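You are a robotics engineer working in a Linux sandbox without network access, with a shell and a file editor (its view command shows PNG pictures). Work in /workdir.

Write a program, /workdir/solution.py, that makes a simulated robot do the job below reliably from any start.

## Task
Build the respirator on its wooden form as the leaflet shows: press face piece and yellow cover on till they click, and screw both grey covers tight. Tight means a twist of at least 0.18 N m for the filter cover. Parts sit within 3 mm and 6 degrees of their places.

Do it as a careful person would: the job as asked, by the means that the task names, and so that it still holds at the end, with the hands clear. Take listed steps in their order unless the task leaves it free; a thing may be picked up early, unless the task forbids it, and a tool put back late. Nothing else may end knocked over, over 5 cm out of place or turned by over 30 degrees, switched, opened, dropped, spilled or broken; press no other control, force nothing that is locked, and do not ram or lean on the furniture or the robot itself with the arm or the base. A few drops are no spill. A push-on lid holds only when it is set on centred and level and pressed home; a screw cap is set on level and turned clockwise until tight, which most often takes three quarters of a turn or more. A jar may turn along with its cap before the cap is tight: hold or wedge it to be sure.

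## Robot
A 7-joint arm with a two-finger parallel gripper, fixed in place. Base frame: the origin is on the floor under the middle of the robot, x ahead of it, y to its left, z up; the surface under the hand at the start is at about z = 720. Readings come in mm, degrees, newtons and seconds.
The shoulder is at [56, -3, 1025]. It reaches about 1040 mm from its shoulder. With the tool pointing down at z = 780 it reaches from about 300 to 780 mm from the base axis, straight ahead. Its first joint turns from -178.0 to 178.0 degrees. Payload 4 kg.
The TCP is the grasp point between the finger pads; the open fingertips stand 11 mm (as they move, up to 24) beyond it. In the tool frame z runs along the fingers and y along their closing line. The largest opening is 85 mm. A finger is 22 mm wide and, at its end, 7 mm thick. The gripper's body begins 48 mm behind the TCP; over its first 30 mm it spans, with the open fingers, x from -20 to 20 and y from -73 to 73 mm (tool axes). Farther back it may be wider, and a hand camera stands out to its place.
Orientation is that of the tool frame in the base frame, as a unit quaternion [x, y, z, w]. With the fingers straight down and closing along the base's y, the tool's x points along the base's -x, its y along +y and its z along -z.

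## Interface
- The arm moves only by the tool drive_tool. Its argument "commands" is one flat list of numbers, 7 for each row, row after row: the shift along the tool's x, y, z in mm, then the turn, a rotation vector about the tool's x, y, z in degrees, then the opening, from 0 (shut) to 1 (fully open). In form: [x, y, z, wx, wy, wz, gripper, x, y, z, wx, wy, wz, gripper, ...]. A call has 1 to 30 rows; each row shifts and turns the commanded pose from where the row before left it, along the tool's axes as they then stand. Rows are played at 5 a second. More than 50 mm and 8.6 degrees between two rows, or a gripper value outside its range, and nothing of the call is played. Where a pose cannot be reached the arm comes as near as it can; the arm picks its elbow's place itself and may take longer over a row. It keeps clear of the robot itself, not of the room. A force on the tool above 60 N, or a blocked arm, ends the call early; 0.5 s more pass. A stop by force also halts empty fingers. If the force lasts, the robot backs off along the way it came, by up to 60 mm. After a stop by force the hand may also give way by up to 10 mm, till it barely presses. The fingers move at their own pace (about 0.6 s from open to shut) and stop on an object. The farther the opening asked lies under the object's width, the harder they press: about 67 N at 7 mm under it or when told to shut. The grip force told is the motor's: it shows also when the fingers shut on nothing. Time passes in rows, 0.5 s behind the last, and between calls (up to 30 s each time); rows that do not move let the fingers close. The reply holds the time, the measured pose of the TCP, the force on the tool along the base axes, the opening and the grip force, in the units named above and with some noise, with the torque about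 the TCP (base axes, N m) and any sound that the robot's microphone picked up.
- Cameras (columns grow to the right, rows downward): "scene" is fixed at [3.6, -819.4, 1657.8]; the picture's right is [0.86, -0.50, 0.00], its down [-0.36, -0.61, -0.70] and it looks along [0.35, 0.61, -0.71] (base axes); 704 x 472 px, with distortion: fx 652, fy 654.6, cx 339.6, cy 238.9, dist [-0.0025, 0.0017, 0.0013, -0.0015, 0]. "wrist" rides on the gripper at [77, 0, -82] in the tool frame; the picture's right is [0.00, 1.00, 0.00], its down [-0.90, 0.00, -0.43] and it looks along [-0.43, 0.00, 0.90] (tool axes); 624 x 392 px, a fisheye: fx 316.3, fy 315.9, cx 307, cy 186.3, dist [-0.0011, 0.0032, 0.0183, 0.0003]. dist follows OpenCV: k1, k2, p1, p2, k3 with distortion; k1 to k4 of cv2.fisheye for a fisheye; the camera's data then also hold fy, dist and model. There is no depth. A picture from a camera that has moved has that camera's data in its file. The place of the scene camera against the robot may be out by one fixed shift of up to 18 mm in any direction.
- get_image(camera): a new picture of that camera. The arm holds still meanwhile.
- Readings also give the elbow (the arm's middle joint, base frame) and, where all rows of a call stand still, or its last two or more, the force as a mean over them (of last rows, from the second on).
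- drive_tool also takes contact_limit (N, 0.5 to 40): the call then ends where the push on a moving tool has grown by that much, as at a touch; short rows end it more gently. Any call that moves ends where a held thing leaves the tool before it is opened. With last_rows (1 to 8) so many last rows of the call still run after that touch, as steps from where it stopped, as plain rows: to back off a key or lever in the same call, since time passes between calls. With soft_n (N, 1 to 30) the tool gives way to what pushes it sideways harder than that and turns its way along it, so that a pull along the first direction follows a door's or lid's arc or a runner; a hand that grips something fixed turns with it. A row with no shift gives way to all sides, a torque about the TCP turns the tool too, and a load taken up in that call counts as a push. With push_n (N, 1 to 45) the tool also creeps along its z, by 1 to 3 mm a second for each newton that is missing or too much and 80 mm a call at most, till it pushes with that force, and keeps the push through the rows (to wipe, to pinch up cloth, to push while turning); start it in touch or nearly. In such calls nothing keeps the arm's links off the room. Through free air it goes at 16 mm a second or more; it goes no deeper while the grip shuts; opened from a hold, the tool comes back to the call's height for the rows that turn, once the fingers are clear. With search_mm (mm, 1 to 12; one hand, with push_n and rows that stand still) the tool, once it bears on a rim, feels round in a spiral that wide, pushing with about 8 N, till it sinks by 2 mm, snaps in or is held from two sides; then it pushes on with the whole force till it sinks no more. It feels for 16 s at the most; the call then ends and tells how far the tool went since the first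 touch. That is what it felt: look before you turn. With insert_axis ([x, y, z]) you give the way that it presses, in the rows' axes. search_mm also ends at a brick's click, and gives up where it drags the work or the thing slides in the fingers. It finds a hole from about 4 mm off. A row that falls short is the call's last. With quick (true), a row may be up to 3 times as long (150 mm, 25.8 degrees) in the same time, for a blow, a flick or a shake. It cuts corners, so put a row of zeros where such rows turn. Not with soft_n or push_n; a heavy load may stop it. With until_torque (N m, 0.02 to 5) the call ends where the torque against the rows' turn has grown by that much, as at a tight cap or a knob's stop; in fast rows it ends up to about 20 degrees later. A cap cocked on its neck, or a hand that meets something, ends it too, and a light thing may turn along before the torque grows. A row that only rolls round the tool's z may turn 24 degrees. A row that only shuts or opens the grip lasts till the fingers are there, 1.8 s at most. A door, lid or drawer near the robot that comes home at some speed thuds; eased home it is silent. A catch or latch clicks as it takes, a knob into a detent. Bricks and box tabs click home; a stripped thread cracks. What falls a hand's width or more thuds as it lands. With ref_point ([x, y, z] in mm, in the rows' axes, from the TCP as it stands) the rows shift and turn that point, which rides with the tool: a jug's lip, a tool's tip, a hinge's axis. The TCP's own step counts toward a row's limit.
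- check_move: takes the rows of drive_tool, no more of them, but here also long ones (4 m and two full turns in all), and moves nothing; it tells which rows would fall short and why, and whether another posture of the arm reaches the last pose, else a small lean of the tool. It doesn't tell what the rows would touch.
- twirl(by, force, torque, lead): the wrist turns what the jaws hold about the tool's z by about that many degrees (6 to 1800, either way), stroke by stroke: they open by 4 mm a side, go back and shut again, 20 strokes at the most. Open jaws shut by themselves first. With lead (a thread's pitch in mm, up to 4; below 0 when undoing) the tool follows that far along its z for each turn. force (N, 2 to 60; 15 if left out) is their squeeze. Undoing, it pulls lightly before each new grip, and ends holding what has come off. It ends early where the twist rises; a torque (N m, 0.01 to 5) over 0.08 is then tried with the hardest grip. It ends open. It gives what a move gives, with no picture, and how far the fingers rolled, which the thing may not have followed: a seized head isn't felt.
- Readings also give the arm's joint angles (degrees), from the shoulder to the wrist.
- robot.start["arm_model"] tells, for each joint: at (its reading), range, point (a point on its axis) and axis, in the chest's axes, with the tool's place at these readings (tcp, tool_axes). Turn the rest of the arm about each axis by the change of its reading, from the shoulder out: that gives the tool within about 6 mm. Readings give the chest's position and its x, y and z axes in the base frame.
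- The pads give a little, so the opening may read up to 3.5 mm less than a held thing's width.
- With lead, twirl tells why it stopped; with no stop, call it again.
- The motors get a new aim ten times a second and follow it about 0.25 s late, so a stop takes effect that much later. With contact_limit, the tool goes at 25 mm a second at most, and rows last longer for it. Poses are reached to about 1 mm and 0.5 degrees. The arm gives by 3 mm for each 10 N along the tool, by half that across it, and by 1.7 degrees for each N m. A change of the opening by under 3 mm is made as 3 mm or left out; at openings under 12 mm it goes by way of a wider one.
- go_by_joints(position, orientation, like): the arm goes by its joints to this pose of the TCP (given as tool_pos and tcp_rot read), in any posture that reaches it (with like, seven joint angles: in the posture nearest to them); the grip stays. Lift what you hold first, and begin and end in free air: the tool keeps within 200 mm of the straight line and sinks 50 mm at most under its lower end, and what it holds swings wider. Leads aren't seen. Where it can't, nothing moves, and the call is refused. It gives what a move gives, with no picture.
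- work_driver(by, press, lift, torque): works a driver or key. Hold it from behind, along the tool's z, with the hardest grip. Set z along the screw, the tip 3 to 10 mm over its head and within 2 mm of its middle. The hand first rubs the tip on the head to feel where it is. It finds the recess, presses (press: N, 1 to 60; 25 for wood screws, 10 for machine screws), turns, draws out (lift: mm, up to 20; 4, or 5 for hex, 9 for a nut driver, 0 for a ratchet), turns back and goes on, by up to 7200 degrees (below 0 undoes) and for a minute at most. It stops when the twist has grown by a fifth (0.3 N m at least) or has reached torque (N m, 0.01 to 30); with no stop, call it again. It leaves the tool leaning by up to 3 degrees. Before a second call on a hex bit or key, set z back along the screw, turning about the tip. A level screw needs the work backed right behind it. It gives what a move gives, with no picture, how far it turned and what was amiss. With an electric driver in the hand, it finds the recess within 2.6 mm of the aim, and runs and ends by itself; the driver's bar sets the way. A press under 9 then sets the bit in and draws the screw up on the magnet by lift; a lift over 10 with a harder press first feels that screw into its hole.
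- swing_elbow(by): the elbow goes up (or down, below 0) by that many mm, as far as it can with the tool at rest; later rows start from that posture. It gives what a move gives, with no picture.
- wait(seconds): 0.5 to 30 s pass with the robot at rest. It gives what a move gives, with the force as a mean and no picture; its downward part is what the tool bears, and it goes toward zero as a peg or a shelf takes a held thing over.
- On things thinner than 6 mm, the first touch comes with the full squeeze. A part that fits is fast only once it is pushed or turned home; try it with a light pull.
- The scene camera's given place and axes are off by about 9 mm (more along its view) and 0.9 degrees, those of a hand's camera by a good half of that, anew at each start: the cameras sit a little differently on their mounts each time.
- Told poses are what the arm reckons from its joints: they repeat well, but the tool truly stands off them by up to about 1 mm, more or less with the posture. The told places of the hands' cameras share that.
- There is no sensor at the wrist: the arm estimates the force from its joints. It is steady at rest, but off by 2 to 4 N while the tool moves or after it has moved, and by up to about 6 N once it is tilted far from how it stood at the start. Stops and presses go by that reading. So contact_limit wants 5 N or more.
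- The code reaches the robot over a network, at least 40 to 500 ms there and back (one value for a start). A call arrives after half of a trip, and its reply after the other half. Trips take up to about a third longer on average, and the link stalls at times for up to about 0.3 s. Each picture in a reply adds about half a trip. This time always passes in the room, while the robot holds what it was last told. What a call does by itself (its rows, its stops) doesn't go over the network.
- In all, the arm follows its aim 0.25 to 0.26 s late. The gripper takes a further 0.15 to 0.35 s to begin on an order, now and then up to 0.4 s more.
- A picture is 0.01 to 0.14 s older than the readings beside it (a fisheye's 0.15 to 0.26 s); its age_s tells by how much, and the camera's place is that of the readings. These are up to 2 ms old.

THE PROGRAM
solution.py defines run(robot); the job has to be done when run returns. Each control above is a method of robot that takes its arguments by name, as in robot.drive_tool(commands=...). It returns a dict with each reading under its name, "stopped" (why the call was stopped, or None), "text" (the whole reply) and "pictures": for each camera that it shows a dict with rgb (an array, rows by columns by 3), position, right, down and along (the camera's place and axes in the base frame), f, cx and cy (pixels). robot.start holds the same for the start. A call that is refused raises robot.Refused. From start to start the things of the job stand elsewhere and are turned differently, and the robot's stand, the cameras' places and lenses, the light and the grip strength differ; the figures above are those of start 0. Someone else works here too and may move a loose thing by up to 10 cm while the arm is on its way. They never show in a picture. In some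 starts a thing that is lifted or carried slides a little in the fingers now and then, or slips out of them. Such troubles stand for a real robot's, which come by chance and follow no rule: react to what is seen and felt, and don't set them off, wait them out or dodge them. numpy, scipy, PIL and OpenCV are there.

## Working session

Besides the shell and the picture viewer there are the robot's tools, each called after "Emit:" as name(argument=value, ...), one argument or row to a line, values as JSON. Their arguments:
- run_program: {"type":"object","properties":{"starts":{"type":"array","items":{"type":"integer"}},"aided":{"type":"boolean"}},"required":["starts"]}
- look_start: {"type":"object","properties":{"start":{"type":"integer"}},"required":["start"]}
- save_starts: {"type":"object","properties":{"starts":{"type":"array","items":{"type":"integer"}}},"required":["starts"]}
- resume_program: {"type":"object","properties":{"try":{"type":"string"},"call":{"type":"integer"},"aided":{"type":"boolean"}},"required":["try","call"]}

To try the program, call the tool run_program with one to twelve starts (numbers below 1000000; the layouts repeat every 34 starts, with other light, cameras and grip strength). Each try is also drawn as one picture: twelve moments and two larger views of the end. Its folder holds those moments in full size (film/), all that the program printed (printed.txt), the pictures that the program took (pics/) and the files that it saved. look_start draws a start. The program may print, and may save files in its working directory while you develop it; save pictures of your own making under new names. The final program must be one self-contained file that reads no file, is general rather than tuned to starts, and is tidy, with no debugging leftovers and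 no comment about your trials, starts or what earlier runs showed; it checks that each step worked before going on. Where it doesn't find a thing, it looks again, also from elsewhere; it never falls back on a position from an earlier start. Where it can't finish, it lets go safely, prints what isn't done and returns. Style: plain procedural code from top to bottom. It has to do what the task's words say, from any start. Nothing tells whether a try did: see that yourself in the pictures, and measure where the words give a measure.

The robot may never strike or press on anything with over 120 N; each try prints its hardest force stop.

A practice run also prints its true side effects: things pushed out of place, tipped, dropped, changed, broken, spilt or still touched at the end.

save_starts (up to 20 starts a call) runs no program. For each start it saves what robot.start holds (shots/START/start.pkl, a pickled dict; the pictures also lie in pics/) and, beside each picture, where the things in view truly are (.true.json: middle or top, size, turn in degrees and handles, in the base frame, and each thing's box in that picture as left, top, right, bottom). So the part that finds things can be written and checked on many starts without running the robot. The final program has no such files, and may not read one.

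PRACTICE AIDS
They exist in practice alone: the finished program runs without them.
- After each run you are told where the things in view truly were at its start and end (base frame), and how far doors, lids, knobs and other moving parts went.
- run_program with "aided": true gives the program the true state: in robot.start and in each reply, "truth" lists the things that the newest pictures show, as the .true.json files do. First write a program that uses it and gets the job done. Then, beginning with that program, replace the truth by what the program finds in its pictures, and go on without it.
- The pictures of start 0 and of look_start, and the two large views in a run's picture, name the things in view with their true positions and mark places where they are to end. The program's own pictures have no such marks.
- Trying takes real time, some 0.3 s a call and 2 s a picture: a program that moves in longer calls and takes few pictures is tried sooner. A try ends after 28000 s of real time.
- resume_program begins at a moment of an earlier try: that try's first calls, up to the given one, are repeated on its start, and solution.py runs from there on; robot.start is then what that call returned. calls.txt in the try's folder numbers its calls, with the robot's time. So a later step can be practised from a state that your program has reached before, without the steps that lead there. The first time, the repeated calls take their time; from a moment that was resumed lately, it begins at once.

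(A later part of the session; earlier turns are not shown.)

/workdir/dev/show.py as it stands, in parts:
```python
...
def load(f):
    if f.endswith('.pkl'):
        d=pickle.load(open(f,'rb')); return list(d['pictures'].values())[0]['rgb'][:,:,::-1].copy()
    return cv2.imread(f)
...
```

Emit:
run_program(
  starts=[34,35,36,37,38,39,40,41,42,43],
  aided=true,
)

```text
start 34: the program ran to its end; ended at 964 s after 512 calls; force stops 0; side effects: none; picture: runs/036_start34/film.png
truly, at the start (base frame, mm): valve disc middle [599.0, 97.0, 729.0], turned 122.0 degrees; valve disc middle [400.0, -53.0, 729.0], turned -160.0 degrees; valve disc middle [445.0, 33.0, 729.0], turned 155.0 degrees; pleated filter middle [331.0, -163.0, 731.0], turned 156.0 degrees; pleated filter middle [447.0, -358.0, 731.0], turned -121.0 degrees; respirator face piece middle [409.0, 180.0, 751.0], turned -54.0 degrees; filter cover middle [595.0, -256.0, 732.0], turned 29.0 degrees; filter cover middle [342.0, -276.0, 732.0], turned -161.0 degrees; outlet cover middle [582.0, -371.0, 731.0], turned -10.0 degrees
truly, at the end (base frame, mm): valve disc middle [461.0, -100.0, 788.0], turned 109.0 degrees; pleated filter middle [513.0, -57.0, 794.0], turned -167.0 degrees; pleated filter middle [511.0, -145.0, 794.0], turned -81.0 degrees; respirator face piece middle [509.0, -100.0, 764.0], turned -91.0 degrees; filter cover middle [513.0, -56.0, 796.0], turned 46.0 degrees; filter cover middle [511.0, -144.0, 796.0], turned -125.0 degrees; outlet cover middle [460.0, -99.0, 790.0], turned 81.0 degrees; respirator leaflet middle [787.0, -115.0, 853.0], turned -100.0 degrees; glove pack middle [460.0, -480.0, 739.0], turned -1.0 degrees
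truly, parts that move: brown carton left wall turns from 90 (shut) to 0 (open) degrees: 2 at the start, 2 to 2 on the way, 2 at the end; brown carton left top flap turns from 90 (shut) to 0 (open) degrees: 0 at the start, 0 to 0 on the way, 0 at the end; brown carton left bottom flap turns from 90 (shut) to 0 (open) degrees: 0 at the start, 0 to 0 on the way, 0 at the end; brown carton front top flap turns from 90 (shut) to 0 (open) degrees: 0 at the start, 0 to 0 on the way, 0 at the end
Beginning again with the yellow cover: the held thing left the tool.
While setting the yellow cover up: the held thing left the tool.
The respirator is built.
mount [-0.1  5.5 -5.2 -0.  -0.1  0.2] form [ 510.8 -100.7   -0.1]

start 35: the program ran to its end; ended at 1641 s after 850 calls; force stops 0; side effects: none; picture: runs/036_start35/film.png
truly, at the start (base frame, mm): valve disc middle [445.0, 585.0, 729.0], turned -40.0 degrees; valve disc middle [520.0, 489.0, 729.0], turned 114.0 degrees; valve disc middle [425.0, 226.0, 729.0], turned -135.0 degrees; pleated filter middle [563.0, 109.0, 731.0], turned -21.0 degrees; pleated filter middle [676.0, 133.0, 731.0], turned -78.0 degrees; respirator face piece middle [356.0, 439.0, 751.0], turned 121.0 degrees; filter cover middle [629.0, 17.0, 732.0], turned 0.0 degrees; filter cover middle [597.0, 196.0, 732.0], turned -64.0 degrees; outlet cover middle [728.0, 256.0, 731.0], turned -52.0 degrees
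truly, at the end (base frame, mm): valve disc middle [538.0, 326.0, 788.0], turned -52.0 degrees; pleated filter middle [604.0, 331.0, 794.0], turned 11.0 degrees; pleated filter middle [543.0, 393.0, 794.0], turned -47.0 degrees; respirator face piece middle [572.0, 360.0, 764.0], turned -45.0 degrees; filter cover middle [605.0, 331.0, 796.0], turned 23.0 degrees; filter cover middle [543.0, 393.0, 796.0], turned -45.0 degrees; outlet cover middle [537.0, 325.0, 790.0], turned -28.0 degrees; respirator leaflet middle [710.0, 612.0, 853.0], turned -46.0 degrees; glove pack middle [806.0, 57.0, 739.0], turned 44.0 degrees
truly, parts that move: brown carton left bottom flap turns from 90 (shut) to 0 (open) degrees: 0 at the start, 0 to 0 on the way, 0 at the end; brown carton left wall turns from 90 (shut) to 0 (open) degrees: 2 at the start, 2 to 2 on the way, 2 at the end; brown carton front bottom flap turns from 90 (shut) to 0 (open) degrees: 0 at the start, 0 to 0 on the way, 0 at the end; brown carton left top flap turns from 90 (shut) to 0 (open) degrees: 0 at the start, 0 to 0 on the way, 0 at the end; brown carton front top flap turns from 90 (shut) to 0 (open) degrees: 0 at the start, 0 to 0 on the way, 0 at the end; brown carton back bottom flap turns from 90 (shut) to 0 (open) degrees: 0 at the start, 0 to 0 on the way, 0 at the end
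Beginning again with the filter: the filter did not sink into its place.
Beginning again with the grey cover: the held thing left the tool.
While setting the grey cover up: the fingers did not shut on the grey cover.
While setting the grey cover up: the fingers met something on the way down to the grey cover.
While setting the grey cover up: the fingers did not shut on the grey cover.
While setting the grey cover up: the fingers did not shut on the grey cover.
The respirator is built.
mount [ 2.2 -3.6 -1.1  0.   0.   0.2] form [572.4 361.5  45.1]

start 36: the program ran to its end; ended at 360 s after 217 calls; force stops 0; side effects: none; picture: runs/036_start36/film.png
truly, at the start (base frame, mm): valve disc middle [498.0, 536.0, 729.0], turned -130.0 degrees; valve disc middle [487.0, 715.0, 729.0], turned -132.0 degrees; valve disc middle [432.0, 496.0, 729.0], turned -38.0 degrees; pleated filter middle [387.0, 358.0, 731.0], turned -168.0 degrees; pleated filter middle [714.0, 177.0, 731.0], turned -20.0 degrees; respirator face piece middle [248.0, 534.0, 751.0], turned 51.0 degrees; filter cover middle [574.0, 245.0, 732.0], turned -96.0 degrees; filter cover middle [839.0, 311.0, 732.0], turned 108.0 degrees; outlet cover middle [649.0, 287.0, 731.0], turned -22.0 degrees
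truly, at the end (base frame, mm): valve disc middle [570.0, 366.0, 788.0], turned -163.0 degrees; valve disc middle [488.0, 717.0, 729.0], turned -128.0 degrees; valve disc middle [507.0, 428.0, 788.0], turned 23.0 degrees; pleated filter middle [387.0, 358.0, 731.0], turned -168.0 degrees; pleated filter middle [714.0, 177.0, 731.0], turned -20.0 degrees; respirator face piece middle [537.0, 395.0, 764.0], turned -45.0 degrees; filter cover middle [574.0, 245.0, 732.0], turned -96.0 degrees; filter cover middle [839.0, 311.0, 732.0], turned 108.0 degrees; outlet cover middle [649.0, 287.0, 731.0], turned -22.0 degrees; respirator leaflet middle [682.0, 560.0, 853.0], turned -44.0 degrees
truly, parts that move: brown carton left bottom flap turns from 90 (shut) to 0 (open) degrees: 0 at the start, 0 to 0 on the way, 0 at the end; brown carton left wall turns from 90 (shut) to 0 (open) degrees: 2 at the start, 2 to 2 on the way, 2 at the end; brown carton left top flap turns from 90 (shut) to 0 (open) degrees: 0 at the start, 0 to 0 on the way, 0 at the end; brown carton front bottom flap turns from 90 (shut) to 0 (open) degrees: 0 at the start, 0 to 0 on the way, 0 at the end
Beginning again with the valve disc: the held thing left the tool.
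Stopped: a valve disc is missing. Not put on: valve disc, filter, filter, grey cover, grey cover, yellow cover.
mount [ 3.1 -1.5  6.4 -0.  -0.1  0.2] form [537.6 395.3  45.1]

start 37: the program ran to its end; ended at 532 s after 280 calls; force stops 0; side effects: none; picture: runs/036_start37/film.png
truly, at the start (base frame, mm): valve disc middle [433.0, 464.0, 729.0], turned 19.0 degrees; valve disc middle [276.0, 515.0, 729.0], turned 59.0 degrees; valve disc middle [364.0, 164.0, 729.0], turned -125.0 degrees; pleated filter middle [624.0, 218.0, 731.0], turned -52.0 degrees; pleated filter middle [441.0, 129.0, 731.0], turned 21.0 degrees; respirator face piece middle [265.0, 358.0, 751.0], turned 40.0 degrees; filter cover middle [737.0, 148.0, 732.0], turned -4.0 degrees; filter cover middle [558.0, 128.0, 732.0], turned 48.0 degrees; outlet cover middle [581.0, 406.0, 731.0], turned 47.0 degrees; glove pack middle [735.0, -14.0, 739.0], turned 44.0 degrees; thermometer box middle [806.0, -85.0, 740.0], turned 46.0 degrees
truly, at the end (base frame, mm): valve disc middle [467.0, 254.0, 788.0], turned 38.0 degrees; pleated filter middle [473.0, 322.0, 794.0], turned -28.0 degrees; pleated filter middle [534.0, 260.0, 794.0], turned 47.0 degrees; respirator face piece middle [501.0, 289.0, 764.0], turned -45.0 degrees; filter cover middle [534.0, 260.0, 796.0], turned 20.0 degrees; filter cover middle [472.0, 323.0, 796.0], turned 66.0 degrees; outlet cover middle [467.0, 255.0, 790.0], turned 85.0 degrees; respirator leaflet middle [761.0, 421.0, 853.0], turned -45.0 degrees; glove pack middle [735.0, -14.0, 739.0], turned 44.0 degrees
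truly, parts that move: brown carton left top flap turns from 90 (shut) to 0 (open) degrees: 0 at the start, 0 to 0 on the way, 0 at the end; brown carton left wall turns from 90 (shut) to 0 (open) degrees: 2 at the start, 2 to 2 on the way, 2 at the end; brown carton front top flap turns from 90 (shut) to 0 (open) degrees: 0 at the start, 0 to 0 on the way, 0 at the end
The respirator is built.
mount [ 2.9 -1.4 -5.6  0.1  0.2 -0.5] form [501.9 290.8  45. ]

start 38: the program ran to its end; ended at 656 s after 345 calls; force stops 0; side effects: none; picture: runs/036_start38/film.png
truly, at the start (base frame, mm): valve disc middle [315.0, 575.0, 729.0], turned 166.0 degrees; valve disc middle [349.0, 212.0, 729.0], turned 89.0 degrees; valve disc middle [425.0, 539.0, 729.0], turned 45.0 degrees; pleated filter middle [448.0, 235.0, 731.0], turned 68.0 degrees; pleated filter middle [603.0, 304.0, 731.0], turned -52.0 degrees; respirator face piece middle [288.0, 393.0, 751.0], turned -30.0 degrees; filter cover middle [612.0, 425.0, 732.0], turned -114.0 degrees; filter cover middle [699.0, 265.0, 732.0], turned -158.0 degrees; outlet cover middle [546.0, 207.0, 731.0], turned 134.0 degrees
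truly, at the end (base frame, mm): valve disc middle [430.0, 361.0, 789.0], turned 171.0 degrees; pleated filter middle [437.0, 429.0, 795.0], turned 81.0 degrees; pleated filter middle [499.0, 366.0, 795.0], turned -34.0 degrees; respirator face piece middle [466.0, 395.0, 765.0], turned -46.0 degrees; filter cover middle [437.0, 429.0, 797.0], turned -117.0 degrees; filter cover middle [499.0, 366.0, 797.0], turned -148.0 degrees; outlet cover middle [431.0, 361.0, 791.0], turned 152.0 degrees; respirator leaflet middle [651.0, 624.0, 853.0], turned -46.0 degrees; glove pack middle [700.0, 92.0, 739.0], turned 44.0 degrees
truly, parts that move: brown carton left top flap turns from 90 (shut) to 0 (open) degrees: 0 at the start, 0 to 0 on the way, 0 at the end; brown carton left wall turns from 90 (shut) to 0 (open) degrees: 2 at the start, 2 to 2 on the way, 2 at the end; brown carton front top flap turns from 90 (shut) to 0 (open) degrees: 0 at the start, 0 to 0 on the way, 0 at the end
Beginning again with the face piece: the face piece slipped out of the fingers.
The respirator is built.
mount [-1.  -2.8  4.7 -0.3 -0.5  0.9] form [467.2 396.1  44.9]

start 39: the program ran to its end; ended at 586 s after 330 calls; force stops 0; side effects: none; picture: runs/036_start39/film.png
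truly, at the start (base frame, mm): valve disc middle [361.0, 566.0, 729.0], turned -174.0 degrees; valve disc middle [679.0, 391.0, 729.0], turned -93.0 degrees; valve disc middle [452.0, 270.0, 729.0], turned -41.0 degrees; pleated filter middle [728.0, 236.0, 731.0], turned -18.0 degrees; pleated filter middle [652.0, 319.0, 731.0], turned -175.0 degrees; respirator face piece middle [251.0, 500.0, 751.0], turned -34.0 degrees; filter cover middle [365.0, 299.0, 732.0], turned 65.0 degrees; filter cover middle [552.0, 264.0, 732.0], turned -20.0 degrees; outlet cover middle [584.0, 530.0, 731.0], turned -75.0 degrees; glove pack middle [735.0, 127.0, 739.0], turned 44.0 degrees
truly, at the end (base frame, mm): valve disc middle [466.0, 396.0, 788.0], turned 169.0 degrees; pleated filter middle [534.0, 402.0, 794.0], turned 17.0 degrees; pleated filter middle [473.0, 463.0, 794.0], turned -158.0 degrees; respirator face piece middle [501.0, 431.0, 764.0], turned -45.0 degrees; filter cover middle [534.0, 402.0, 796.0], turned 58.0 degrees; filter cover middle [472.0, 464.0, 796.0], turned -12.0 degrees; outlet cover middle [466.0, 396.0, 790.0], turned -75.0 degrees; respirator leaflet middle [758.0, 619.0, 853.0], turned -46.0 degrees; glove pack middle [735.0, 127.0, 739.0], turned 44.0 degrees
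truly, parts that move: brown carton left wall turns from 90 (shut) to 0 (open) degrees: 2 at the start, 2 to 2 on the way, 2 at the end; brown carton left top flap turns from 90 (shut) to 0 (open) degrees: 0 at the start, 0 to 0 on the way, 0 at the end; brown carton left bottom flap turns from 90 (shut) to 0 (open) degrees: 0 at the start, 0 to 0 on the way, 0 at the end; brown carton front top flap turns from 90 (shut) to 0 (open) degrees: 0 at the start, 0 to 0 on the way, 0 at the end
The respirator is built.
mount [ 1.8 -6.2  0.  -0.5  0.4 -0.2] form [502.6 431.9  45.1]

start 40: the program ran to its end; ended at 553 s after 308 calls; force stops 0; side effects: none; picture: runs/036_start40/film.png
truly, at the start (base frame, mm): valve disc middle [439.0, 440.0, 729.0], turned -8.0 degrees; valve disc middle [466.0, 383.0, 729.0], turned 139.0 degrees; valve disc middle [582.0, 67.0, 729.0], turned -4.0 degrees; pleated filter middle [662.0, -14.0, 731.0], turned -35.0 degrees; pleated filter middle [729.0, 219.0, 731.0], turned 16.0 degrees; respirator face piece middle [273.0, 382.0, 751.0], turned -147.0 degrees; filter cover middle [477.0, 52.0, 732.0], turned -29.0 degrees; filter cover middle [790.0, 97.0, 732.0], turned 128.0 degrees; outlet cover middle [392.0, 294.0, 731.0], turned 4.0 degrees
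truly, at the end (base frame, mm): valve disc middle [502.0, 219.0, 789.0], turned -13.0 degrees; pleated filter middle [570.0, 225.0, 795.0], turned 10.0 degrees; pleated filter middle [508.0, 286.0, 795.0], turned 43.0 degrees; respirator face piece middle [537.0, 254.0, 765.0], turned -44.0 degrees; filter cover middle [507.0, 287.0, 797.0], turned 0.0 degrees; filter cover middle [570.0, 225.0, 797.0], turned 165.0 degrees; outlet cover middle [503.0, 219.0, 791.0], turned 67.0 degrees; respirator leaflet middle [731.0, 455.0, 853.0], turned -46.0 degrees; glove pack middle [771.0, -49.0, 739.0], turned 44.0 degrees
truly, parts that move: brown carton left wall turns from 90 (shut) to 0 (open) degrees: 2 at the start, 2 to 2 on the way, 2 at the end; brown carton left top flap turns from 90 (shut) to 0 (open) degrees: 0 at the start, 0 to 0 on the way, 0 at the end; brown carton front top flap turns from 90 (shut) to 0 (open) degrees: 0 at the start, 0 to 0 on the way, 0 at the end; brown carton left bottom flap turns from 90 (shut) to 0 (open) degrees: 0 at the start, 0 to 0 on the way, 0 at the end; brown carton front bottom flap turns from 90 (shut) to 0 (open) degrees: 0 at the start, 0 to 0 on the way, 0 at the end
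The respirator is built.
mount [-1.4  1.3 -2.1 -0.3 -0.4  0.5] form [537.7 254.8  45. ]

start 41: the program ran to its end; ended at 678 s after 311 calls; force stops 0; side effects: none; picture: runs/036_start41/film.png
truly, at the start (base frame, mm): valve disc middle [687.0, 327.0, 729.0], turned 57.0 degrees; valve disc middle [275.0, 602.0, 729.0], turned -100.0 degrees; valve disc middle [345.0, 268.0, 729.0], turned 165.0 degrees; pleated filter middle [324.0, 193.0, 731.0], turned -65.0 degrees; pleated filter middle [592.0, 51.0, 731.0], turned 40.0 degrees; respirator face piece middle [271.0, 370.0, 751.0], turned -41.0 degrees; filter cover middle [815.0, 174.0, 732.0], turned 127.0 degrees; filter cover middle [658.0, 158.0, 732.0], turned -135.0 degrees; outlet cover middle [744.0, 230.0, 731.0], turned -104.0 degrees
truly, at the end (base frame, mm): valve disc middle [467.0, 255.0, 788.0], turned -127.0 degrees; pleated filter middle [471.0, 322.0, 794.0], turned -57.0 degrees; pleated filter middle [534.0, 260.0, 794.0], turned 79.0 degrees; respirator face piece middle [501.0, 289.0, 764.0], turned -45.0 degrees; filter cover middle [535.0, 260.0, 796.0], turned 143.0 degrees; filter cover middle [472.0, 322.0, 796.0], turned -115.0 degrees; outlet cover middle [467.0, 254.0, 790.0], turned -117.0 degrees; respirator leaflet middle [711.0, 513.0, 853.0], turned -43.0 degrees; glove pack middle [735.0, -14.0, 739.0], turned 44.0 degrees
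truly, parts that move: brown carton left top flap turns from 90 (shut) to 0 (open) degrees: 0 at the start, 0 to 0 on the way, 0 at the end; brown carton left wall turns from 90 (shut) to 0 (open) degrees: 2 at the start, 2 to 2 on the way, 2 at the end; brown carton front top flap turns from 90 (shut) to 0 (open) degrees: 0 at the start, 0 to 0 on the way, 0 at the end; brown carton left bottom flap turns from 90 (shut) to 0 (open) degrees: 0 at the start, 0 to 0 on the way, 0 at the end
The respirator is built.
mount [  0.6  -0.2 -12.1   0.4  -0.2   0.3] form [501.  289.9  45. ]

start 42: the program ran to its end; ended at 630 s after 279 calls; force stops 0; side effects: none; picture: runs/036_start42/film.png
truly, at the start (base frame, mm): valve disc middle [395.0, 328.0, 729.0], turned 10.0 degrees; valve disc middle [470.0, 424.0, 729.0], turned -139.0 degrees; valve disc middle [442.0, 506.0, 729.0], turned 25.0 degrees; pleated filter middle [679.0, 128.0, 731.0], turned 10.0 degrees; pleated filter middle [582.0, 51.0, 731.0], turned 102.0 degrees; respirator face piece middle [305.0, 415.0, 751.0], turned 150.0 degrees; filter cover middle [383.0, 241.0, 732.0], turned -128.0 degrees; filter cover middle [457.0, 66.0, 732.0], turned 89.0 degrees; outlet cover middle [725.0, 67.0, 731.0], turned -70.0 degrees
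truly, at the end (base frame, mm): valve disc middle [502.0, 219.0, 788.0], turned 16.0 degrees; pleated filter middle [507.0, 287.0, 794.0], turned 53.0 degrees; pleated filter middle [570.0, 226.0, 794.0], turned 143.0 degrees; respirator face piece middle [537.0, 254.0, 764.0], turned -45.0 degrees; filter cover middle [507.0, 287.0, 796.0], turned -133.0 degrees; filter cover middle [570.0, 225.0, 796.0], turned 115.0 degrees; outlet cover middle [502.0, 219.0, 790.0], turned -32.0 degrees; respirator leaflet middle [788.0, 394.0, 853.0], turned -51.0 degrees; glove pack middle [771.0, -49.0, 739.0], turned 44.0 degrees
truly, parts that move: brown carton left bottom flap turns from 90 (shut) to 0 (open) degrees: 0 at the start, 0 to 0 on the way, 0 at the end; brown carton left wall turns from 90 (shut) to 0 (open) degrees: 2 at the start, 2 to 2 on the way, 2 at the end; brown carton front bottom flap turns from 90 (shut) to 0 (open) degrees: 0 at the start, 0 to 0 on the way, 0 at the end
The respirator is built.
mount [ 2.7  0.3 -0.1 -0.1  0.2 -0.2] form [537.4 254.8  45.1]

start 43: the program ran to its end; ended at 575 s after 296 calls; force stops 0; side effects: none; picture: runs/036_start43/film.png
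truly, at the start (base frame, mm): valve disc middle [573.0, 66.0, 729.0], turned 47.0 degrees; valve disc middle [652.0, 178.0, 729.0], turned 46.0 degrees; valve disc middle [612.0, -320.0, 729.0], turned -106.0 degrees; pleated filter middle [309.0, -75.0, 731.0], turned 111.0 degrees; pleated filter middle [325.0, -446.0, 731.0], turned -9.0 degrees; respirator face piece middle [376.0, 93.0, 751.0], turned 39.0 degrees; filter cover middle [417.0, -376.0, 732.0], turned -39.0 degrees; filter cover middle [351.0, -227.0, 732.0], turned -106.0 degrees; outlet cover middle [601.0, -441.0, 731.0], turned -135.0 degrees; respirator leaflet middle [797.0, -222.0, 853.0], turned -88.0 degrees
truly, at the end (base frame, mm): valve disc middle [460.0, -149.0, 788.0], turned 31.0 degrees; pleated filter middle [512.0, -106.0, 794.0], turned 127.0 degrees; pleated filter middle [511.0, -194.0, 794.0], turned 50.0 degrees; respirator face piece middle [509.0, -150.0, 764.0], turned -91.0 degrees; filter cover middle [511.0, -194.0, 796.0], turned 31.0 degrees; filter cover middle [513.0, -106.0, 796.0], turned -76.0 degrees; outlet cover middle [460.0, -149.0, 790.0], turned -97.0 degrees; respirator leaflet middle [797.0, -222.0, 853.0], turned -88.0 degrees; glove pack middle [460.0, -530.0, 739.0], turned -1.0 degrees
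truly, parts that move: brown carton left bottom flap turns from 90 (shut) to 0 (open) degrees: 0 at the start, 0 to 0 on the way, 0 at the end; brown carton left wall turns from 90 (shut) to 0 (open) degrees: 2 at the start, 2 to 2 on the way, 2 at the end; brown carton front bottom flap turns from 90 (shut) to 0 (open) degrees: 0 at the start, 0 to 0 on the way, 0 at the end; brown carton left top flap turns from 90 (shut) to 0 (open) degrees: 0 at the start, 0 to 0 on the way, 0 at the end; brown carton front top flap turns from 90 (shut) to 0 (open) degrees: 0 at the start, 0 to 0 on the way, 0 at the end
The respirator is built.
mount [-1.6 -0.7  0.8 -0.9 -0.   0.7] form [ 510.4 -149.4    0. ]
```

```bash
cd /workdir && for s in 38 40; do grep -E "snap|inspect \[face|placed truth" runs/036_start$s/log.txt | head -4| cut -c1-170; done; echo; dev/L runs/036_start36/log.txt 220 | tail -22; grep -E "plan_grip|found" runs/036_start36/log.txt | tail -6 | cut -c1-220
```

```text
 195.5    reply [468.6 397.2 806.9] F [-7.8, -9.6, 30.6] Tz -0.29 w 43.5 |  | snap []
 205.6 inspect [face piece,None] -> [[468.9 397.4 733.5 44.9 -0. 0.2],True]
 205.6    placed truth [466.0, 395.0, 764.0] 0 [733.0, 795.0]
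 234.4    placed truth [437.0, 429.0, 788.0] 0 [779.0, 797.0]
  86.9    reply [539.  256.2 807.6] F [-11.7, -8.4, 32.5] Tz -0.11 w 43.7 |  | snap []
  97.1 inspect [face piece,None] -> [[539.4 256.1 733.2 45.4 -0. 0.4],True]
  97.1    placed truth [537.0, 254.0, 764.0] 0 [733.0, 795.0]
 127.1    placed truth [508.0, 287.0, 788.0] 0 [779.0, 797.0]

 105.5 placed truth [537.0, 395.0, 764.0] 0 [733.0, 795.0]
 124.2 width valve disc 6.4 50.2
 128.8 check_hold [{}] -> 0.62
 133.9 touch valve disc 1.6
 141.4 reply [505.8 425.9 812.9] F [-1.6, -0.4, 0.7] Tz -0.15 w 6.4 | in row 5: it sank and bears again, or is held from two sides | None []
 141.4 lower [valve disc,0] -> True
 148.7 inspect [valve disc,0] -> [[507.5 427.5 780.2 44.8 -0.3 1.1],True]
 148.7 placed truth [507.0, 428.0, 788.0] 0 [779.0, 797.0]
 175.2 width valve disc 6.4 50.1
 185.1 touch valve disc -59.4
 188.1 set_down [-6.22] -> [367.6 460. 720. -1. 0. 0. ]
 197.8 width valve disc 6.4 49.8
 204.3 check_hold [{}] -> 0.87
 209.2 lower [valve disc,1] -> True
 217.1 inspect [valve disc,1] -> [[570.2 365.8 780.4 45. -0.2 1.5],True]
 217.1 placed truth [570.0, 366.0, 788.0] 0 [779.0, 797.0]
 237.6 width valve disc 6.4 50.4
 239.3 reply [474.8 708.4 808.1] F [-1.1, 0.9, 0.4] Tz -0.24 w 0.0 | in row 5: the held thing left the tool | None []
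 239.3 set_down [-35.80] RAISES Setback('the held thing left the tool')
 270.9 EXAMINE valve disc 38 guess [492.3 718.5 712. ] got None truth ([488.0, 717.0, 729.0], 0)
 351.3 recover [valve disc] RAISES Unfinished('a valve disc is missing')
 351.3 build [valve disc,2] RAISES Unfinished('a valve disc is missing')
 189.3 plan_grip [valve disc,[368.2 459.7 720. 0. 0. 0. ],arr] -> [236.16,0]
 192.0    found valve disc [29] [368.2 459.4   0. ] truth [[368.0, 461.0], [507.0, 428.0]]
 220.8 plan_grip [valve disc,[487.1 714.2 720. 0. 0. 0. ],arr] -> [199.12,-36]
 226.5    found valve disc [33] [487.9 713.5   0. ] truth [[487.0, 715.0]]
 226.5 plan_grip [valve disc,[487.9 713.5 720. 0. 0. 0. ],arr] -> [199.05,-36]
 231.6    found valve disc [34] [487.9 713.4   0. ] truth [[487.0, 715.0]]
```

```bash
cd /workdir && dev/L runs/036_start35/log.txt 200 | awk '/width filter/{on=1} on' | sed -E 's/,arr,.*\] -> / -> /; s/the force on the tool changed by as much as was asked/FORCE/' | grep -v "Tz -\?0.[3-6][0-9]* w [0-9.]* | | None" | head -90
```

```text
 216.2 width filter 48.0 16.6
 222.9 check_hold [{}] -> 1.02
 226.8 touch filter 9.7
 236.8 reply [540.9 392.3 821.2] F [0.6, -0.1, 0.2] Tz -0.04 w 48.0 | in row 5: it sank and bears again, or is held from two sides | None []
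 236.8 lower [filter,0] -> False
 246.2 touch filter -65.9
 249.0 set_down [0.00] -> [413. 304.2 720. 27.6 0. 0. ]
 275.1 EXAMINE filter 39 guess [411. 304. 712.] got (([412., 304., 730.]), 'tilt 0') truth ([412.0, 304.0, 731.0], 0)
 275.1 recover [filter] -> [412. 304. 720. 0. 0. 0.]
 293.6 width filter 48.0 17.3
 299.0 check_hold [{}] -> 1.01
 303.0 touch filter 6.5
 311.4 reply [542. 393. 815.8] F [2.0, -0.6, 1.5] Tz -0.03 w 48.0 | in row 5: it sank and bears again, or is held from two sides | None []
 311.4 lower [filter,0] -> True
 317.6 inspect [filter,0] -> [[542.6 392.5 782.9 45.3 -0.7 0.5],True]
 317.6 placed truth [542.0, 393.0, 794.0] 0 [783.0, 805.0]
 330.9 width filter 47.3 17.6
 337.0 check_hold [{}] -> 0.74
 341.6 lower [filter,1] -> True
 348.1 inspect [filter,1] -> [[605.1 331.6 783.6 45.4 -0.5 0.3],True]
 348.1 placed truth [605.0, 331.0, 794.0] 0 [783.0, 805.0]
 363.4 width grey cover 59.2 43.7
 366.5 reply [578.5 267.4 846.7] F [1.2, 0.4, 0.7] Tz -0.09 w 18.7 | in row 3: the held thing left the tool | thud []
 395.6 EXAMINE grey cover 57 guess [611.3 244.8 736. ] got (([619.4, 248.7, 738. ]), 'tilt 170') truth ([620.0, 248.0, 737.0], 170)
 395.6 plan_righting [grey cover,[ 620.7 247.3 748.8 0. -126.7 -113.7] -> [[619.7 247.8 749.9],291.90,-5,4.25,76,0,59.30]
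 417.1 width grey cover 60.1 43.8
 428.4 touch grey cover -45.0
 431.2 set_down [4.25] -> [536.7 156.4 720. 41.4 0. 0. ]
 457.8 EXAMINE grey cover 63 guess [533. 153.5 736. ] got (([536. , 156.5, 732. ]), 'tilt 180') truth ([537.0, 156.0, 732.0], 180)
 457.8 plan_righting [grey cover,[536. 156.5 743. 0. 0. 180. ] -> [[544.6 159.6 744. ],200.00,35,-55.00,76,0,59.30]
 478.2 width grey cover 59.2 44.2
 490.7 touch grey cover -41.3
 493.6 set_down [-55.00] -> [652.5 149.2 720. 33.8 0. 0. ]
 523.8 EXAMINE grey cover 69 guess [609.2 325.2 736. ] got None truth None
 541.0 EXAMINE grey cover 72 guess [639.2 37.7 736. ] got None truth ([629.0, 17.0, 732.0], 0)
 558.1 EXAMINE grey cover 75 guess [546.7 385.2 720. ] got None truth None
 573.1 EXAMINE grey cover 78 guess [521.7 397.7 736. ] got None truth None
 618.7 EXAMINE grey cover 88 guess [659.2 182.7 720. ] got None truth ([660.0, 162.0, 750.0], 90)
 634.2 EXAMINE grey cover 91 guess [551.7 410.2 736. ] got None truth None
 649.0 EXAMINE grey cover 94 guess [549.2 352.7 736. ] got None truth None
 665.4 EXAMINE grey cover 97 guess [151.7 660.2 748. ] got None truth None
 712.5 EXAMINE grey cover 107 guess [666.7 137.7 720. ] got None truth ([660.0, 162.0, 750.0], 90)
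 735.3 EXAMINE grey cover 110 guess [131.7 585.2 720. ] got None truth None
 754.5 EXAMINE grey cover 113 guess [ 761.7 -172.3 736. ] got None truth None
 771.6 EXAMINE grey cover 116 guess [596.7 340.2 720. ] got None truth None
 814.9 EXAMINE grey cover 126 guess [ 721.7 -132.3 736. ] got (([ 726.3, -149.6, 727.6]), 'tilt 69') truth None
 814.9 plan_righting [grey cover,[ 733.1 -141.8 723.8 0. 52.3 -45.6] -> [[ 726.6 -149.3 743.9],48.89,-5,-55.00,76,0,59.30]
 829.3 grip [grey cover,[ 733.1 -141.8 723.8 0. 52.3 -45.6],[ 726.6 -149.3 743.9],48.89,0,59.30] RAISES Setback('the fingers did not shut on the grey cover')
 829.3 width grey cover 0.0 28.6
 859.1 EXAMINE grey cover 132 guess [640.8 -3.8 748. ] got None truth ([629.0, 17.0, 732.0], 0)
 874.2 EXAMINE grey cover 135 guess [668.3 106.2 736. ] got None truth None
 889.1 EXAMINE grey cover 138 guess [858.3 63.7 720. ] got (([839.6, 68.4, 735. ]), 'tilt 88') truth None
 889.1 plan_righting [grey cover,[832.1 76.4 734.5 0. 63.8 59.9] -> [[835.7 72.6 749.4],133.24,-25,-22.51
 902.5 grip [grey cover,[832.1 76.4 734.5 0. 63.8 59.9],[835.7 72.6 749.4],133.24,0,59.30] RAISES Setback('the fingers met something on the way down to the grey cover')
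 902.5 width grey cover 76.3 0.0
 929.5 EXAMINE grey cover 144 guess [818.5 -26. 720. ] got None truth None
 944.7 EXAMINE grey cover 147 guess [666. 141.5 720. ] got None truth ([660.0, 162.0, 750.0], 90)
 959.8 EXAMINE grey cover 150 guess [646. 281.5 720. ] got None truth None
 976.0 EXAMINE grey cover 153 guess [876. 31.5 720. ] got None truth None
1020.9 EXAMINE grey cover 163 guess [641. 36.5 736. ] got None truth ([629.0, 17.0, 732.0], 0)
1036.9 EXAMINE grey cover 166 guess [658.5 184. 720. ] got None truth ([660.0, 162.0, 750.0], 90)
1053.7 EXAMINE grey cover 169 guess [ 688.5 -103.5 736. ] got (([673.1, -96.8, 726.6]), 'tilt 69') truth None
1053.7 plan_righting [grey cover,[679.9 -89. 722.8 0. 52.3 -45.6] -> [[678.6 
1074.5 grip [grey cover,[679.9 -89. 722.8 0. 52.3 -45.6],[678.6 -90.5 746.9],-131.11,0,59.30] RAISES Setback('the fingers did not shut on the grey cover')
1074.5 width grey cover 0.0 32.4
1107.7 EXAMINE grey cover 175 guess [666.2 135.1 720. ] got None truth ([660.0, 162.0, 750.0], 90)
1123.1 EXAMINE grey cover 178 guess [628.7 -4.9 720. ] got None truth ([629.0, 17.0, 732.0], 0)
1166.2 EXAMINE grey cover 188 guess [641.2 37.6 736. ] got None truth ([629.0, 17.0, 732.0], 0)
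1181.7 EXAMINE grey cover 191 guess [ 688.7 -102.4 736. ] got (([672.3, -95.7, 726.6]), 'tilt 69') truth None
1181.7 plan_righting [grey cover,[679.1 -87.9 722.8 0. 52.3 -45.6],arr,[[[619.7 247.8 749.9],291.90],[[544.6 159.6 744. ],200.00],[[ 726.6 -149.3 743.9],48.89],[[835.7 72.6 749.4],133.24],[[678.6 -90.
1203.6 grip [grey cover,[679.1 -87.9 722.8 0. 52.3 -45.6],[677.8 -89.4 746.9],48.89,0,59.30] RAISES Setback('the fingers did not shut on the grey cover')
1203.6 width grey cover 0.0 32.2
1232.5 EXAMINE grey cover 197 guess [665.7 134.4 720. ] got None truth ([660.0, 162.0, 750.0], 90)
1274.9 EXAMINE grey cover 207 guess [640.7 39.4 736. ] got None truth ([629.0, 17.0, 732.0], 0)
1291.5 EXAMINE grey cover 210 guess [ 688.2 -100.6 736. ] got None truth None
1308.0 EXAMINE grey cover 213 guess [660.7 181.9 720. ] got (([658.7, 163.7, 750. ]), 'tilt 89') truth ([660.0, 162.0, 750.0], 90)
1308.0 plan_righting [grey cover,[648. 161.1 749.9 0. -20.7 86.9],arr,[[[619.7 247.8 749.9],291.90],[[544.6 159.6 744. ],200.00],[[ 726.6 -149.3 743.9],48.89],[[835.7 72.6 749.4],133.24],[[678.6 -90.5
1325.5 width grey cover 58.7 43.8
1337.4 touch grey cover -58.5
1340.2 set_down [-55.00] -> [543.9 151.9 720. 24. 0. 0. ]
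1368.8 EXAMINE grey cover 219 guess [554.3 159.8 712. ] got (([555.3, 160.8, 731. ]), 'tilt 0') truth ([555.0, 160.0, 732.0], 0)
1368.8 recover [grey cover] -> [555.3 160.8 720. 0. 0. 0. ]
1390.0 width grey cover 58.7 43.9
1396.4 check_hold [{}] -> 1.31
1400.4 touch grey cover -0.7
1400.4 lower [grey cover,0] -> True
1461.6 reply [542.5 393.7 809.5] F [1.1, -0.5, -0.8] Tz 0.0 w 73.3 | t at the wrist rose to the torque asked for | None ['fingers rolled: 691.0']
1461.6 twirl [900] -> 691.00
1468.7 screw [0] -> True
1475.0 inspect [grey cover,0] -> [[543.7 394.1 784.9 45.3 1. -0.1],True]
```

```bash
cd /workdir && for s in 38 40; do dev/L runs/036_start$s/log.txt 200 | awk '/inspect \[face/{on=1} on' | grep -E "placed truth|reply|twirl|inspect" | sed -E 's/the force on the tool changed by as much as was asked/FORCE/' | cut -c1-150; echo; done; python3 - <<'EOF'
import pickle,glob
for s in (38,40,37):
    out=[]
    for f in sorted(glob.glob('/workdir/runs/036_start%d/v*.pkl'%s)):
        d=pickle.load(open(f,'rb'))
        for t in d['truth']:
            if 'face' in t['name'] and t['centre'][2]>760: out.append('%s:%s/%s/%d'%(f[-7:-4],t['centre'][2],t['foot_top_z'][0],len(d['st']['built'])))
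    print(s,' '.join(out)); print(t)
EOF
```

```text
 205.6 inspect [face piece,None] -> [[468.9 397.4 733.5 44.9 -0. 0.2],True]
 205.6 placed truth [466.0, 395.0, 764.0] 0 [733.0, 795.0]
 234.4 inspect [valve disc,0] -> [[437.2 428.9 779.9 44.8 -1. 1.3],True]
 234.4 placed truth [437.0, 429.0, 788.0] 0 [779.0, 797.0]
 239.3 reply [347.4 212.8 845.5] F [1.0, 0.7, 0.0] Tz -0.41 w 29.6 | | None []
 265.8 reply [498.2 364.4 813.2] F [1.2, 0.4, 1.3] Tz -0.25 w 6.4 | in row 5: it sank and bears again, or is held from two sides | None []
 272.3 inspect [valve disc,1] -> [[499.7 365.7 780.9 45. 0.3 1.6],True]
 272.3 placed truth [499.0, 366.0, 788.0] 0 [779.0, 797.0]
 304.1 reply [430.5 358.8 813.5] F [-0.7, 0.0, 1.2] Tz -0.31 w 6.4 | in row 5: it sank and bears again, or is held from two sides | None []
 310.6 reply [392.3 321.1 840.7] F [0.0, 0.3, 0.5] Tz -0.38 w 85.3 | | None []
 310.6 inspect [valve disc,2] -> [[431.6 360. 780.6 44.9 -1.7 0.9],True]
 310.6 placed truth [431.0, 360.0, 788.0] 0 [779.0, 797.0]
 313.0 reply [437.5 365.2 920.5] F [0.0, 0.0, -1.2] Tz -0.42 w 85.3 | | None []
 339.8 inspect [filter,0] -> [[437.8 428. 783.4 44.8 -0.6 0.4],True]
 339.8 placed truth [437.0, 429.0, 794.0] 0 [783.0, 805.0]
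 368.4 reply [460.2 326.2 842.5] F [-0.3, 0.2, 0.1] Tz -0.42 w 85.3 | | None []
 368.4 inspect [filter,1] -> [[499.3 366.7 783.3 45. -0. 0.8],True]
 368.4 placed truth [499.0, 367.0, 794.0] 0 [783.0, 805.0]
 373.4 reply [613.1 424.6 844.4] F [0.4, 0.8, -0.2] Tz -0.42 w 76.3 | | None []
 374.5 reply [612.2 425.1 814.6] F [0.0, 0.1, 0.1] Tz -0.41 w 76.3 | | None []
 375.9 reply [612.3 425.1 814.6] F [0.3, 0.0, -1.0] Tz -0.41 w 76.3 | | None []
 408.1 reply [435.8 428.9 817. ] F [7.1, 2.1, 7.5] Tz -0.18 w 58.9 | | pop []
 469.9 reply [437.9 429.9 804.2] F [1.0, -0.1, -1.5] Tz -0.16 w 72.8 | t at the wrist rose to the torque asked for | None ['fingers rolled: 692.0']
 469.9 twirl [900] -> 692.00
 484.3 inspect [grey cover,0] -> [[438. 428.7 785.6 44.8 0.3 -0.4],True]
 484.3 placed truth [437.0, 429.0, 797.0] 0 [786.0, 809.0]
 490.4 reply [698.9 265.8 845. ] F [0.4, 0.4, 0.3] Tz -0.4 w 76.0 | | None []
 500.4 reply [699.9 264.3 789.8] F [-0.2, 0.0, -0.8] Tz -0.45 w 59.2 | | None []
 518.6 reply [498.7 364.3 816.6] F [1.2, 1.1, 0.3] Tz -0.3 w 59.2 | in row 5: it sank and bears again, or is held from two sides | None []
 580.2 reply [499.2 363.4 812.7] F [-0.8, 0.5, -1.2] Tz -0.19 w 73.1 | t at the wrist rose to the torque asked for | None ['fingers rolled: 702.0']
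 580.2 twirl [900] -> 702.00
 597.5 inspect [grey cover,1] -> [[499.8 366.1 786.3 45. 1.2 -0. ],True]
 597.5 placed truth [499.0, 366.0, 797.0] 0 [786.0, 809.0]
 642.1 reply [429.6 360.1 808.6] F [3.4, -4.7, 22.3] Tz -0.2 w 38.3 | | snap []
 652.3 inspect [yellow cover,2] -> [[431.5 361.4 781.2 44.9 1. 0. ],True]
 652.3 placed truth [431.0, 361.0, 791.0] 0 [780.0, 802.0]

 97.1 inspect [face piece,None] -> [[539.4 256.1 733.2 45.4 -0. 0.4],True]
 97.1 placed truth [537.0, 254.0, 764.0] 0 [733.0, 795.0]
 127.1 inspect [valve disc,0] -> [[508.4 286.7 779.9 45.6 -0.5 1.1],True]
 127.1 placed truth [508.0, 287.0, 788.0] 0 [779.0, 797.0]
 159.1 reply [568.6 224.1 812.9] F [0.7, 0.1, -1.2] Tz -0.01 w 6.5 | in row 5: it sank and bears again, or is held from two sides | None []
 165.2 inspect [valve disc,1] -> [[570.5 224.5 780.3 45.7 -1. 0.4],True]
 165.2 placed truth [570.0, 225.0, 788.0] 0 [779.0, 797.0]
 201.6 reply [500.8 220.3 813.2] F [0.2, -0.2, -0.5] Tz -0.07 w 6.5 | in row 5: it sank and bears again, or is held from two sides | None []
 208.4 inspect [valve disc,2] -> [[503.1 219.1 780.6 45.4 -1.5 -0. ],True]
 208.4 placed truth [502.0, 219.0, 788.0] 0 [779.0, 797.0]
 240.4 inspect [filter,0] -> [[508.6 286.3 783.7 45.6 -0.1 0.6],True]
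 240.4 placed truth [508.0, 286.0, 794.0] 0 [783.0, 805.0]
 272.2 inspect [filter,1] -> [[571.4 225.4 783.3 45.7 0.1 0.9],True]
 272.2 placed truth [571.0, 226.0, 794.0] 0 [783.0, 805.0]
 358.5 reply [507.8 287.6 813.5] F [1.7, -0.2, -0.7] Tz -0.23 w 72.8 | t at the wrist rose to the torque asked for | None ['fingers rolled: 711.0']
 358.5 twirl [900] -> 711.00
 363.0 reply [507.8 287.6 813.8] F [-1.1, 0.8, -0.9] Tz 0.42 w 59.2 | | None []
 372.3 inspect [grey cover,0] -> [[508.7 287.3 784.6 45.6 0.5 -0.3],True]
 372.3 placed truth [508.0, 287.0, 796.0] 0 [784.0, 808.0]
 428.1 reply [570. 223.6 816.8] F [-0.3, 0.4, -0.6] Tz -0.1 w 59.2 | in row 5: it sank and bears again, or is held from two sides | pop []
 490.8 reply [570.1 223.3 812. ] F [1.5, 1.2, -2.3] Tz -0.21 w 72.8 | t at the wrist rose to the torque asked for | None ['fingers rolled: 712.0']
 490.8 twirl [900] -> 712.00
 507.4 inspect [grey cover,1] -> [[570.4 224.5 785.9 45.7 0.7 -0.1],True]
 507.4 placed truth [570.0, 224.0, 797.0] 0 [786.0, 809.0]
 537.6 reply [501.7 218.2 811.2] F [0.2, 0.7, 1.3] Tz 0.08 w 38.4 | in row 5: it sank and bears again, or is held from two sides | None []
 540.5 reply [501.7 218.1 808.9] F [-5.5, -1.9, 21.6] Tz 0.17 w 38.4 | | snap []
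 549.8 inspect [yellow cover,2] -> [[503.6 218.7 781. 45.4 0.8 -1. ],True]
 549.8 placed truth [503.0, 219.0, 791.0] 0 [780.0, 802.0]

38 029:813.0/781.0/0 030:764.0/733.0/0 031:764.0/733.0/0 032:764.0/733.0/1 033:764.0/733.0/1 034:764.0/733.0/1 035:764.0/733.0/1 036:764.0/733.0/1 037:764.0/733.0/2 038:764.0/733.0/2 039:764.0/733.0/2 040:764.0/733.0/2 041:764.0/733.0/2 042:764.0/733.0/3 043:764.0/733.0/3 044:764.0/733.0/3 045:764.0/733.0/3 046:764.0/733.0/3 047:764.0/733.0/4 048:764.0/733.0/4 049:764.0/733.0/4 050:764.0/733.0/4 051:764.0/733.0/4 052:764.0/733.0/5 053:764.0/733.0/5 054:764.0/733.0/5 055:764.0/733.0/5 056:764.0/733.0/5 057:764.0/733.0/6 058:764.0/733.0/6 059:764.0/733.0/6 060:765.0/734.0/6 061:765.0/734.0/6 062:765.0/734.0/7 063:765.0/734.0/7 064:765.0/734.0/7 065:765.0/734.0/7 066:765.0/734.0/7 067:765.0/734.0/8 068:765.0/734.0/8 069:765.0/734.0/8 070:765.0/734.0/8 071:765.0/734.0/8
{'name': 'glove pack', 'centre': [700.0, 92.0, 739.0], 'size': [160.0, 54.0, 38.0], 'yaw': 44.0, 'tilt': 0, 'foot_top_z': [720.0, 758.0]}
40 015:814.0/782.0/0 016:764.0/733.0/0 017:764.0/733.0/0 018:764.0/733.0/1 019:764.0/733.0/1 020:764.0/733.0/1 021:764.0/733.0/1 022:764.0/733.0/1 023:764.0/733.0/2 024:764.0/733.0/2 025:764.0/733.0/2 026:764.0/733.0/2 027:764.0/733.0/2 028:764.0/733.0/3 029:764.0/733.0/3 030:764.0/733.0/3 031:764.0/733.0/3 032:764.0/733.0/3 033:764.0/733.0/3 034:764.0/733.0/3 035:764.0/733.0/3 036:764.0/733.0/4 037:764.0/733.0/4 038:764.0/733.0/4 039:764.0/733.0/4 040:764.0/733.0/4 041:764.0/733.0/5 042:764.0/733.0/5 043:764.0/733.0/5 044:764.0/733.0/5 045:764.0/733.0/5 046:764.0/733.0/6 047:764.0/733.0/6 048:764.0/733.0/6 049:764.0/733.0/6 050:764.0/733.0/6 051:764.0/733.0/7 052:764.0/733.0/7 053:764.0/733.0/7 054:764.0/733.0/7 055:764.0/733.0/7 056:765.0/734.0/7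 057:765.0/734.0/7 058:765.0/734.0/8 059:765.0/734.0/8 060:765.0/734.0/8 061:765.0/734.0/8 062:765.0/734.0/8
{'name': 'glove pack', 'centre': [771.0, -49.0, 739.0], 'size': [160.0, 54.0, 38.0], 'yaw': 44.0, 'tilt': 0, 'foot_top_z': [720.0, 758.0]}
37 015:813.0/782.0/0 016:764.0/733.0/0 017:764.0/733.0/0 018:764.0/733.0/1 019:764.0/733.0/1 020:764.0/733.0/1 021:764.0/733.0/1 022:764.0/733.0/1 023:764.0/733.0/2 024:764.0/733.0/2 025:764.0/733.0/2 026:764.0/733.0/2 027:764.0/733.0/2 028:764.0/733.0/3 029:764.0/733.0/3 030:764.0/733.0/3 031:764.0/733.0/3 032:764.0/733.0/3 033:764.0/733.0/4 034:764.0/733.0/4 035:764.0/733.0/4 036:764.0/733.0/4 037:764.0/733.0/4 038:764.0/733.0/5 039:764.0/733.0/5 040:764.0/733.0/5 041:764.0/733.0/5 042:764.0/733.0/5 043:764.0/733.0/6 044:764.0/733.0/6 045:764.0/733.0/6 046:764.0/733.0/6 047:764.0/733.0/6 048:764.0/733.0/7 049:764.0/733.0/7 050:764.0/733.0/7 051:764.0/733.0/7 052:764.0/733.0/7 053:764.0/733.0/8 054:764.0/733.0/8 055:764.0/733.0/8 056:764.0/733.0/8 057:764.0/733.0/8
{'name': 'glove pack', 'centre': [735.0, -14.0, 739.0], 'size': [160.0, 54.0, 38.0], 'yaw': 44.0, 'tilt': 0, 'foot_top_z': [720.0, 758.0]}
```

```bash
cd /workdir && grep -l "| pop" runs/*/log.txt; grep -h -B6 -A3 "| pop" runs/*/log.txt | grep -v "fit " | sed -E 's/ +/ /g; s/the force on the tool changed by as much as was asked/FORCE/' | cut -c1-170; grep -h -o "| [a-z, ]* \[" runs/*/log.txt | sort | uniq -c | sort -rn | head -12
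```

```text
runs/036_start38/log.txt
runs/036_start40/log.txt
 382.3 width grey cover 58.9 39.4
 386.4 held truth [436.0, 428.0, 834.0] 0 [822.0, 846.0] believed [436.9 428.2 822.6 7.3 0.1 0.3]
 386.4 check_hold [{}] -> 1.42
 390.7 reply [438.3 429.1 819.8] F [-0.2, -1.7, -1.0] Tz -0.25 w 58.9 | in row 11: FORCE | None []
 390.7 touch grey cover 2.3
 408.1 reply [435.8 428.9 817. ] F [7.1, 2.1, 7.5] Tz -0.18 w 58.9 | | pop []
 408.1 lower [grey cover,0] -> True
 469.9 reply [437.9 429.9 804.2] F [1.0, -0.1, -1.5] Tz -0.16 w 72.8 | t at the wrist rose to the torque asked for | None ['fingers rolled: 692.0']
 469.9 twirl [900] -> 692.00
--
 407.5 width grey cover 59.2 50.2
 413.5 held truth [571.0, 225.0, 834.0] 0 [822.0, 845.0] believed [571.2 225.3 821.9 36.2 -0. 0.4]
 413.5 check_hold [{}] -> 1.24
 418.3 reply [571.3 226.5 818.2] F [-0.7, -0.5, -0.2] Tz -0.15 w 59.2 | in row 11: FORCE | None []
 418.3 touch grey cover 2.0
 428.1 reply [570. 223.6 816.8] F [-0.3, 0.4, -0.6] Tz -0.1 w 59.2 | in row 5: it sank and bears again, or is held from two sides | pop []
 428.1 lower [grey cover,1] -> True
 490.8 reply [570.1 223.3 812. ] F [1.5, 1.2, -2.3] Tz -0.21 w 72.8 | t at the wrist rose to the torque asked for | None ['fingers rolled: 712.0']
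 490.8 twirl [900] -> 712.00
     75 | snap [
     27 | thud [
      2 | pop [
```

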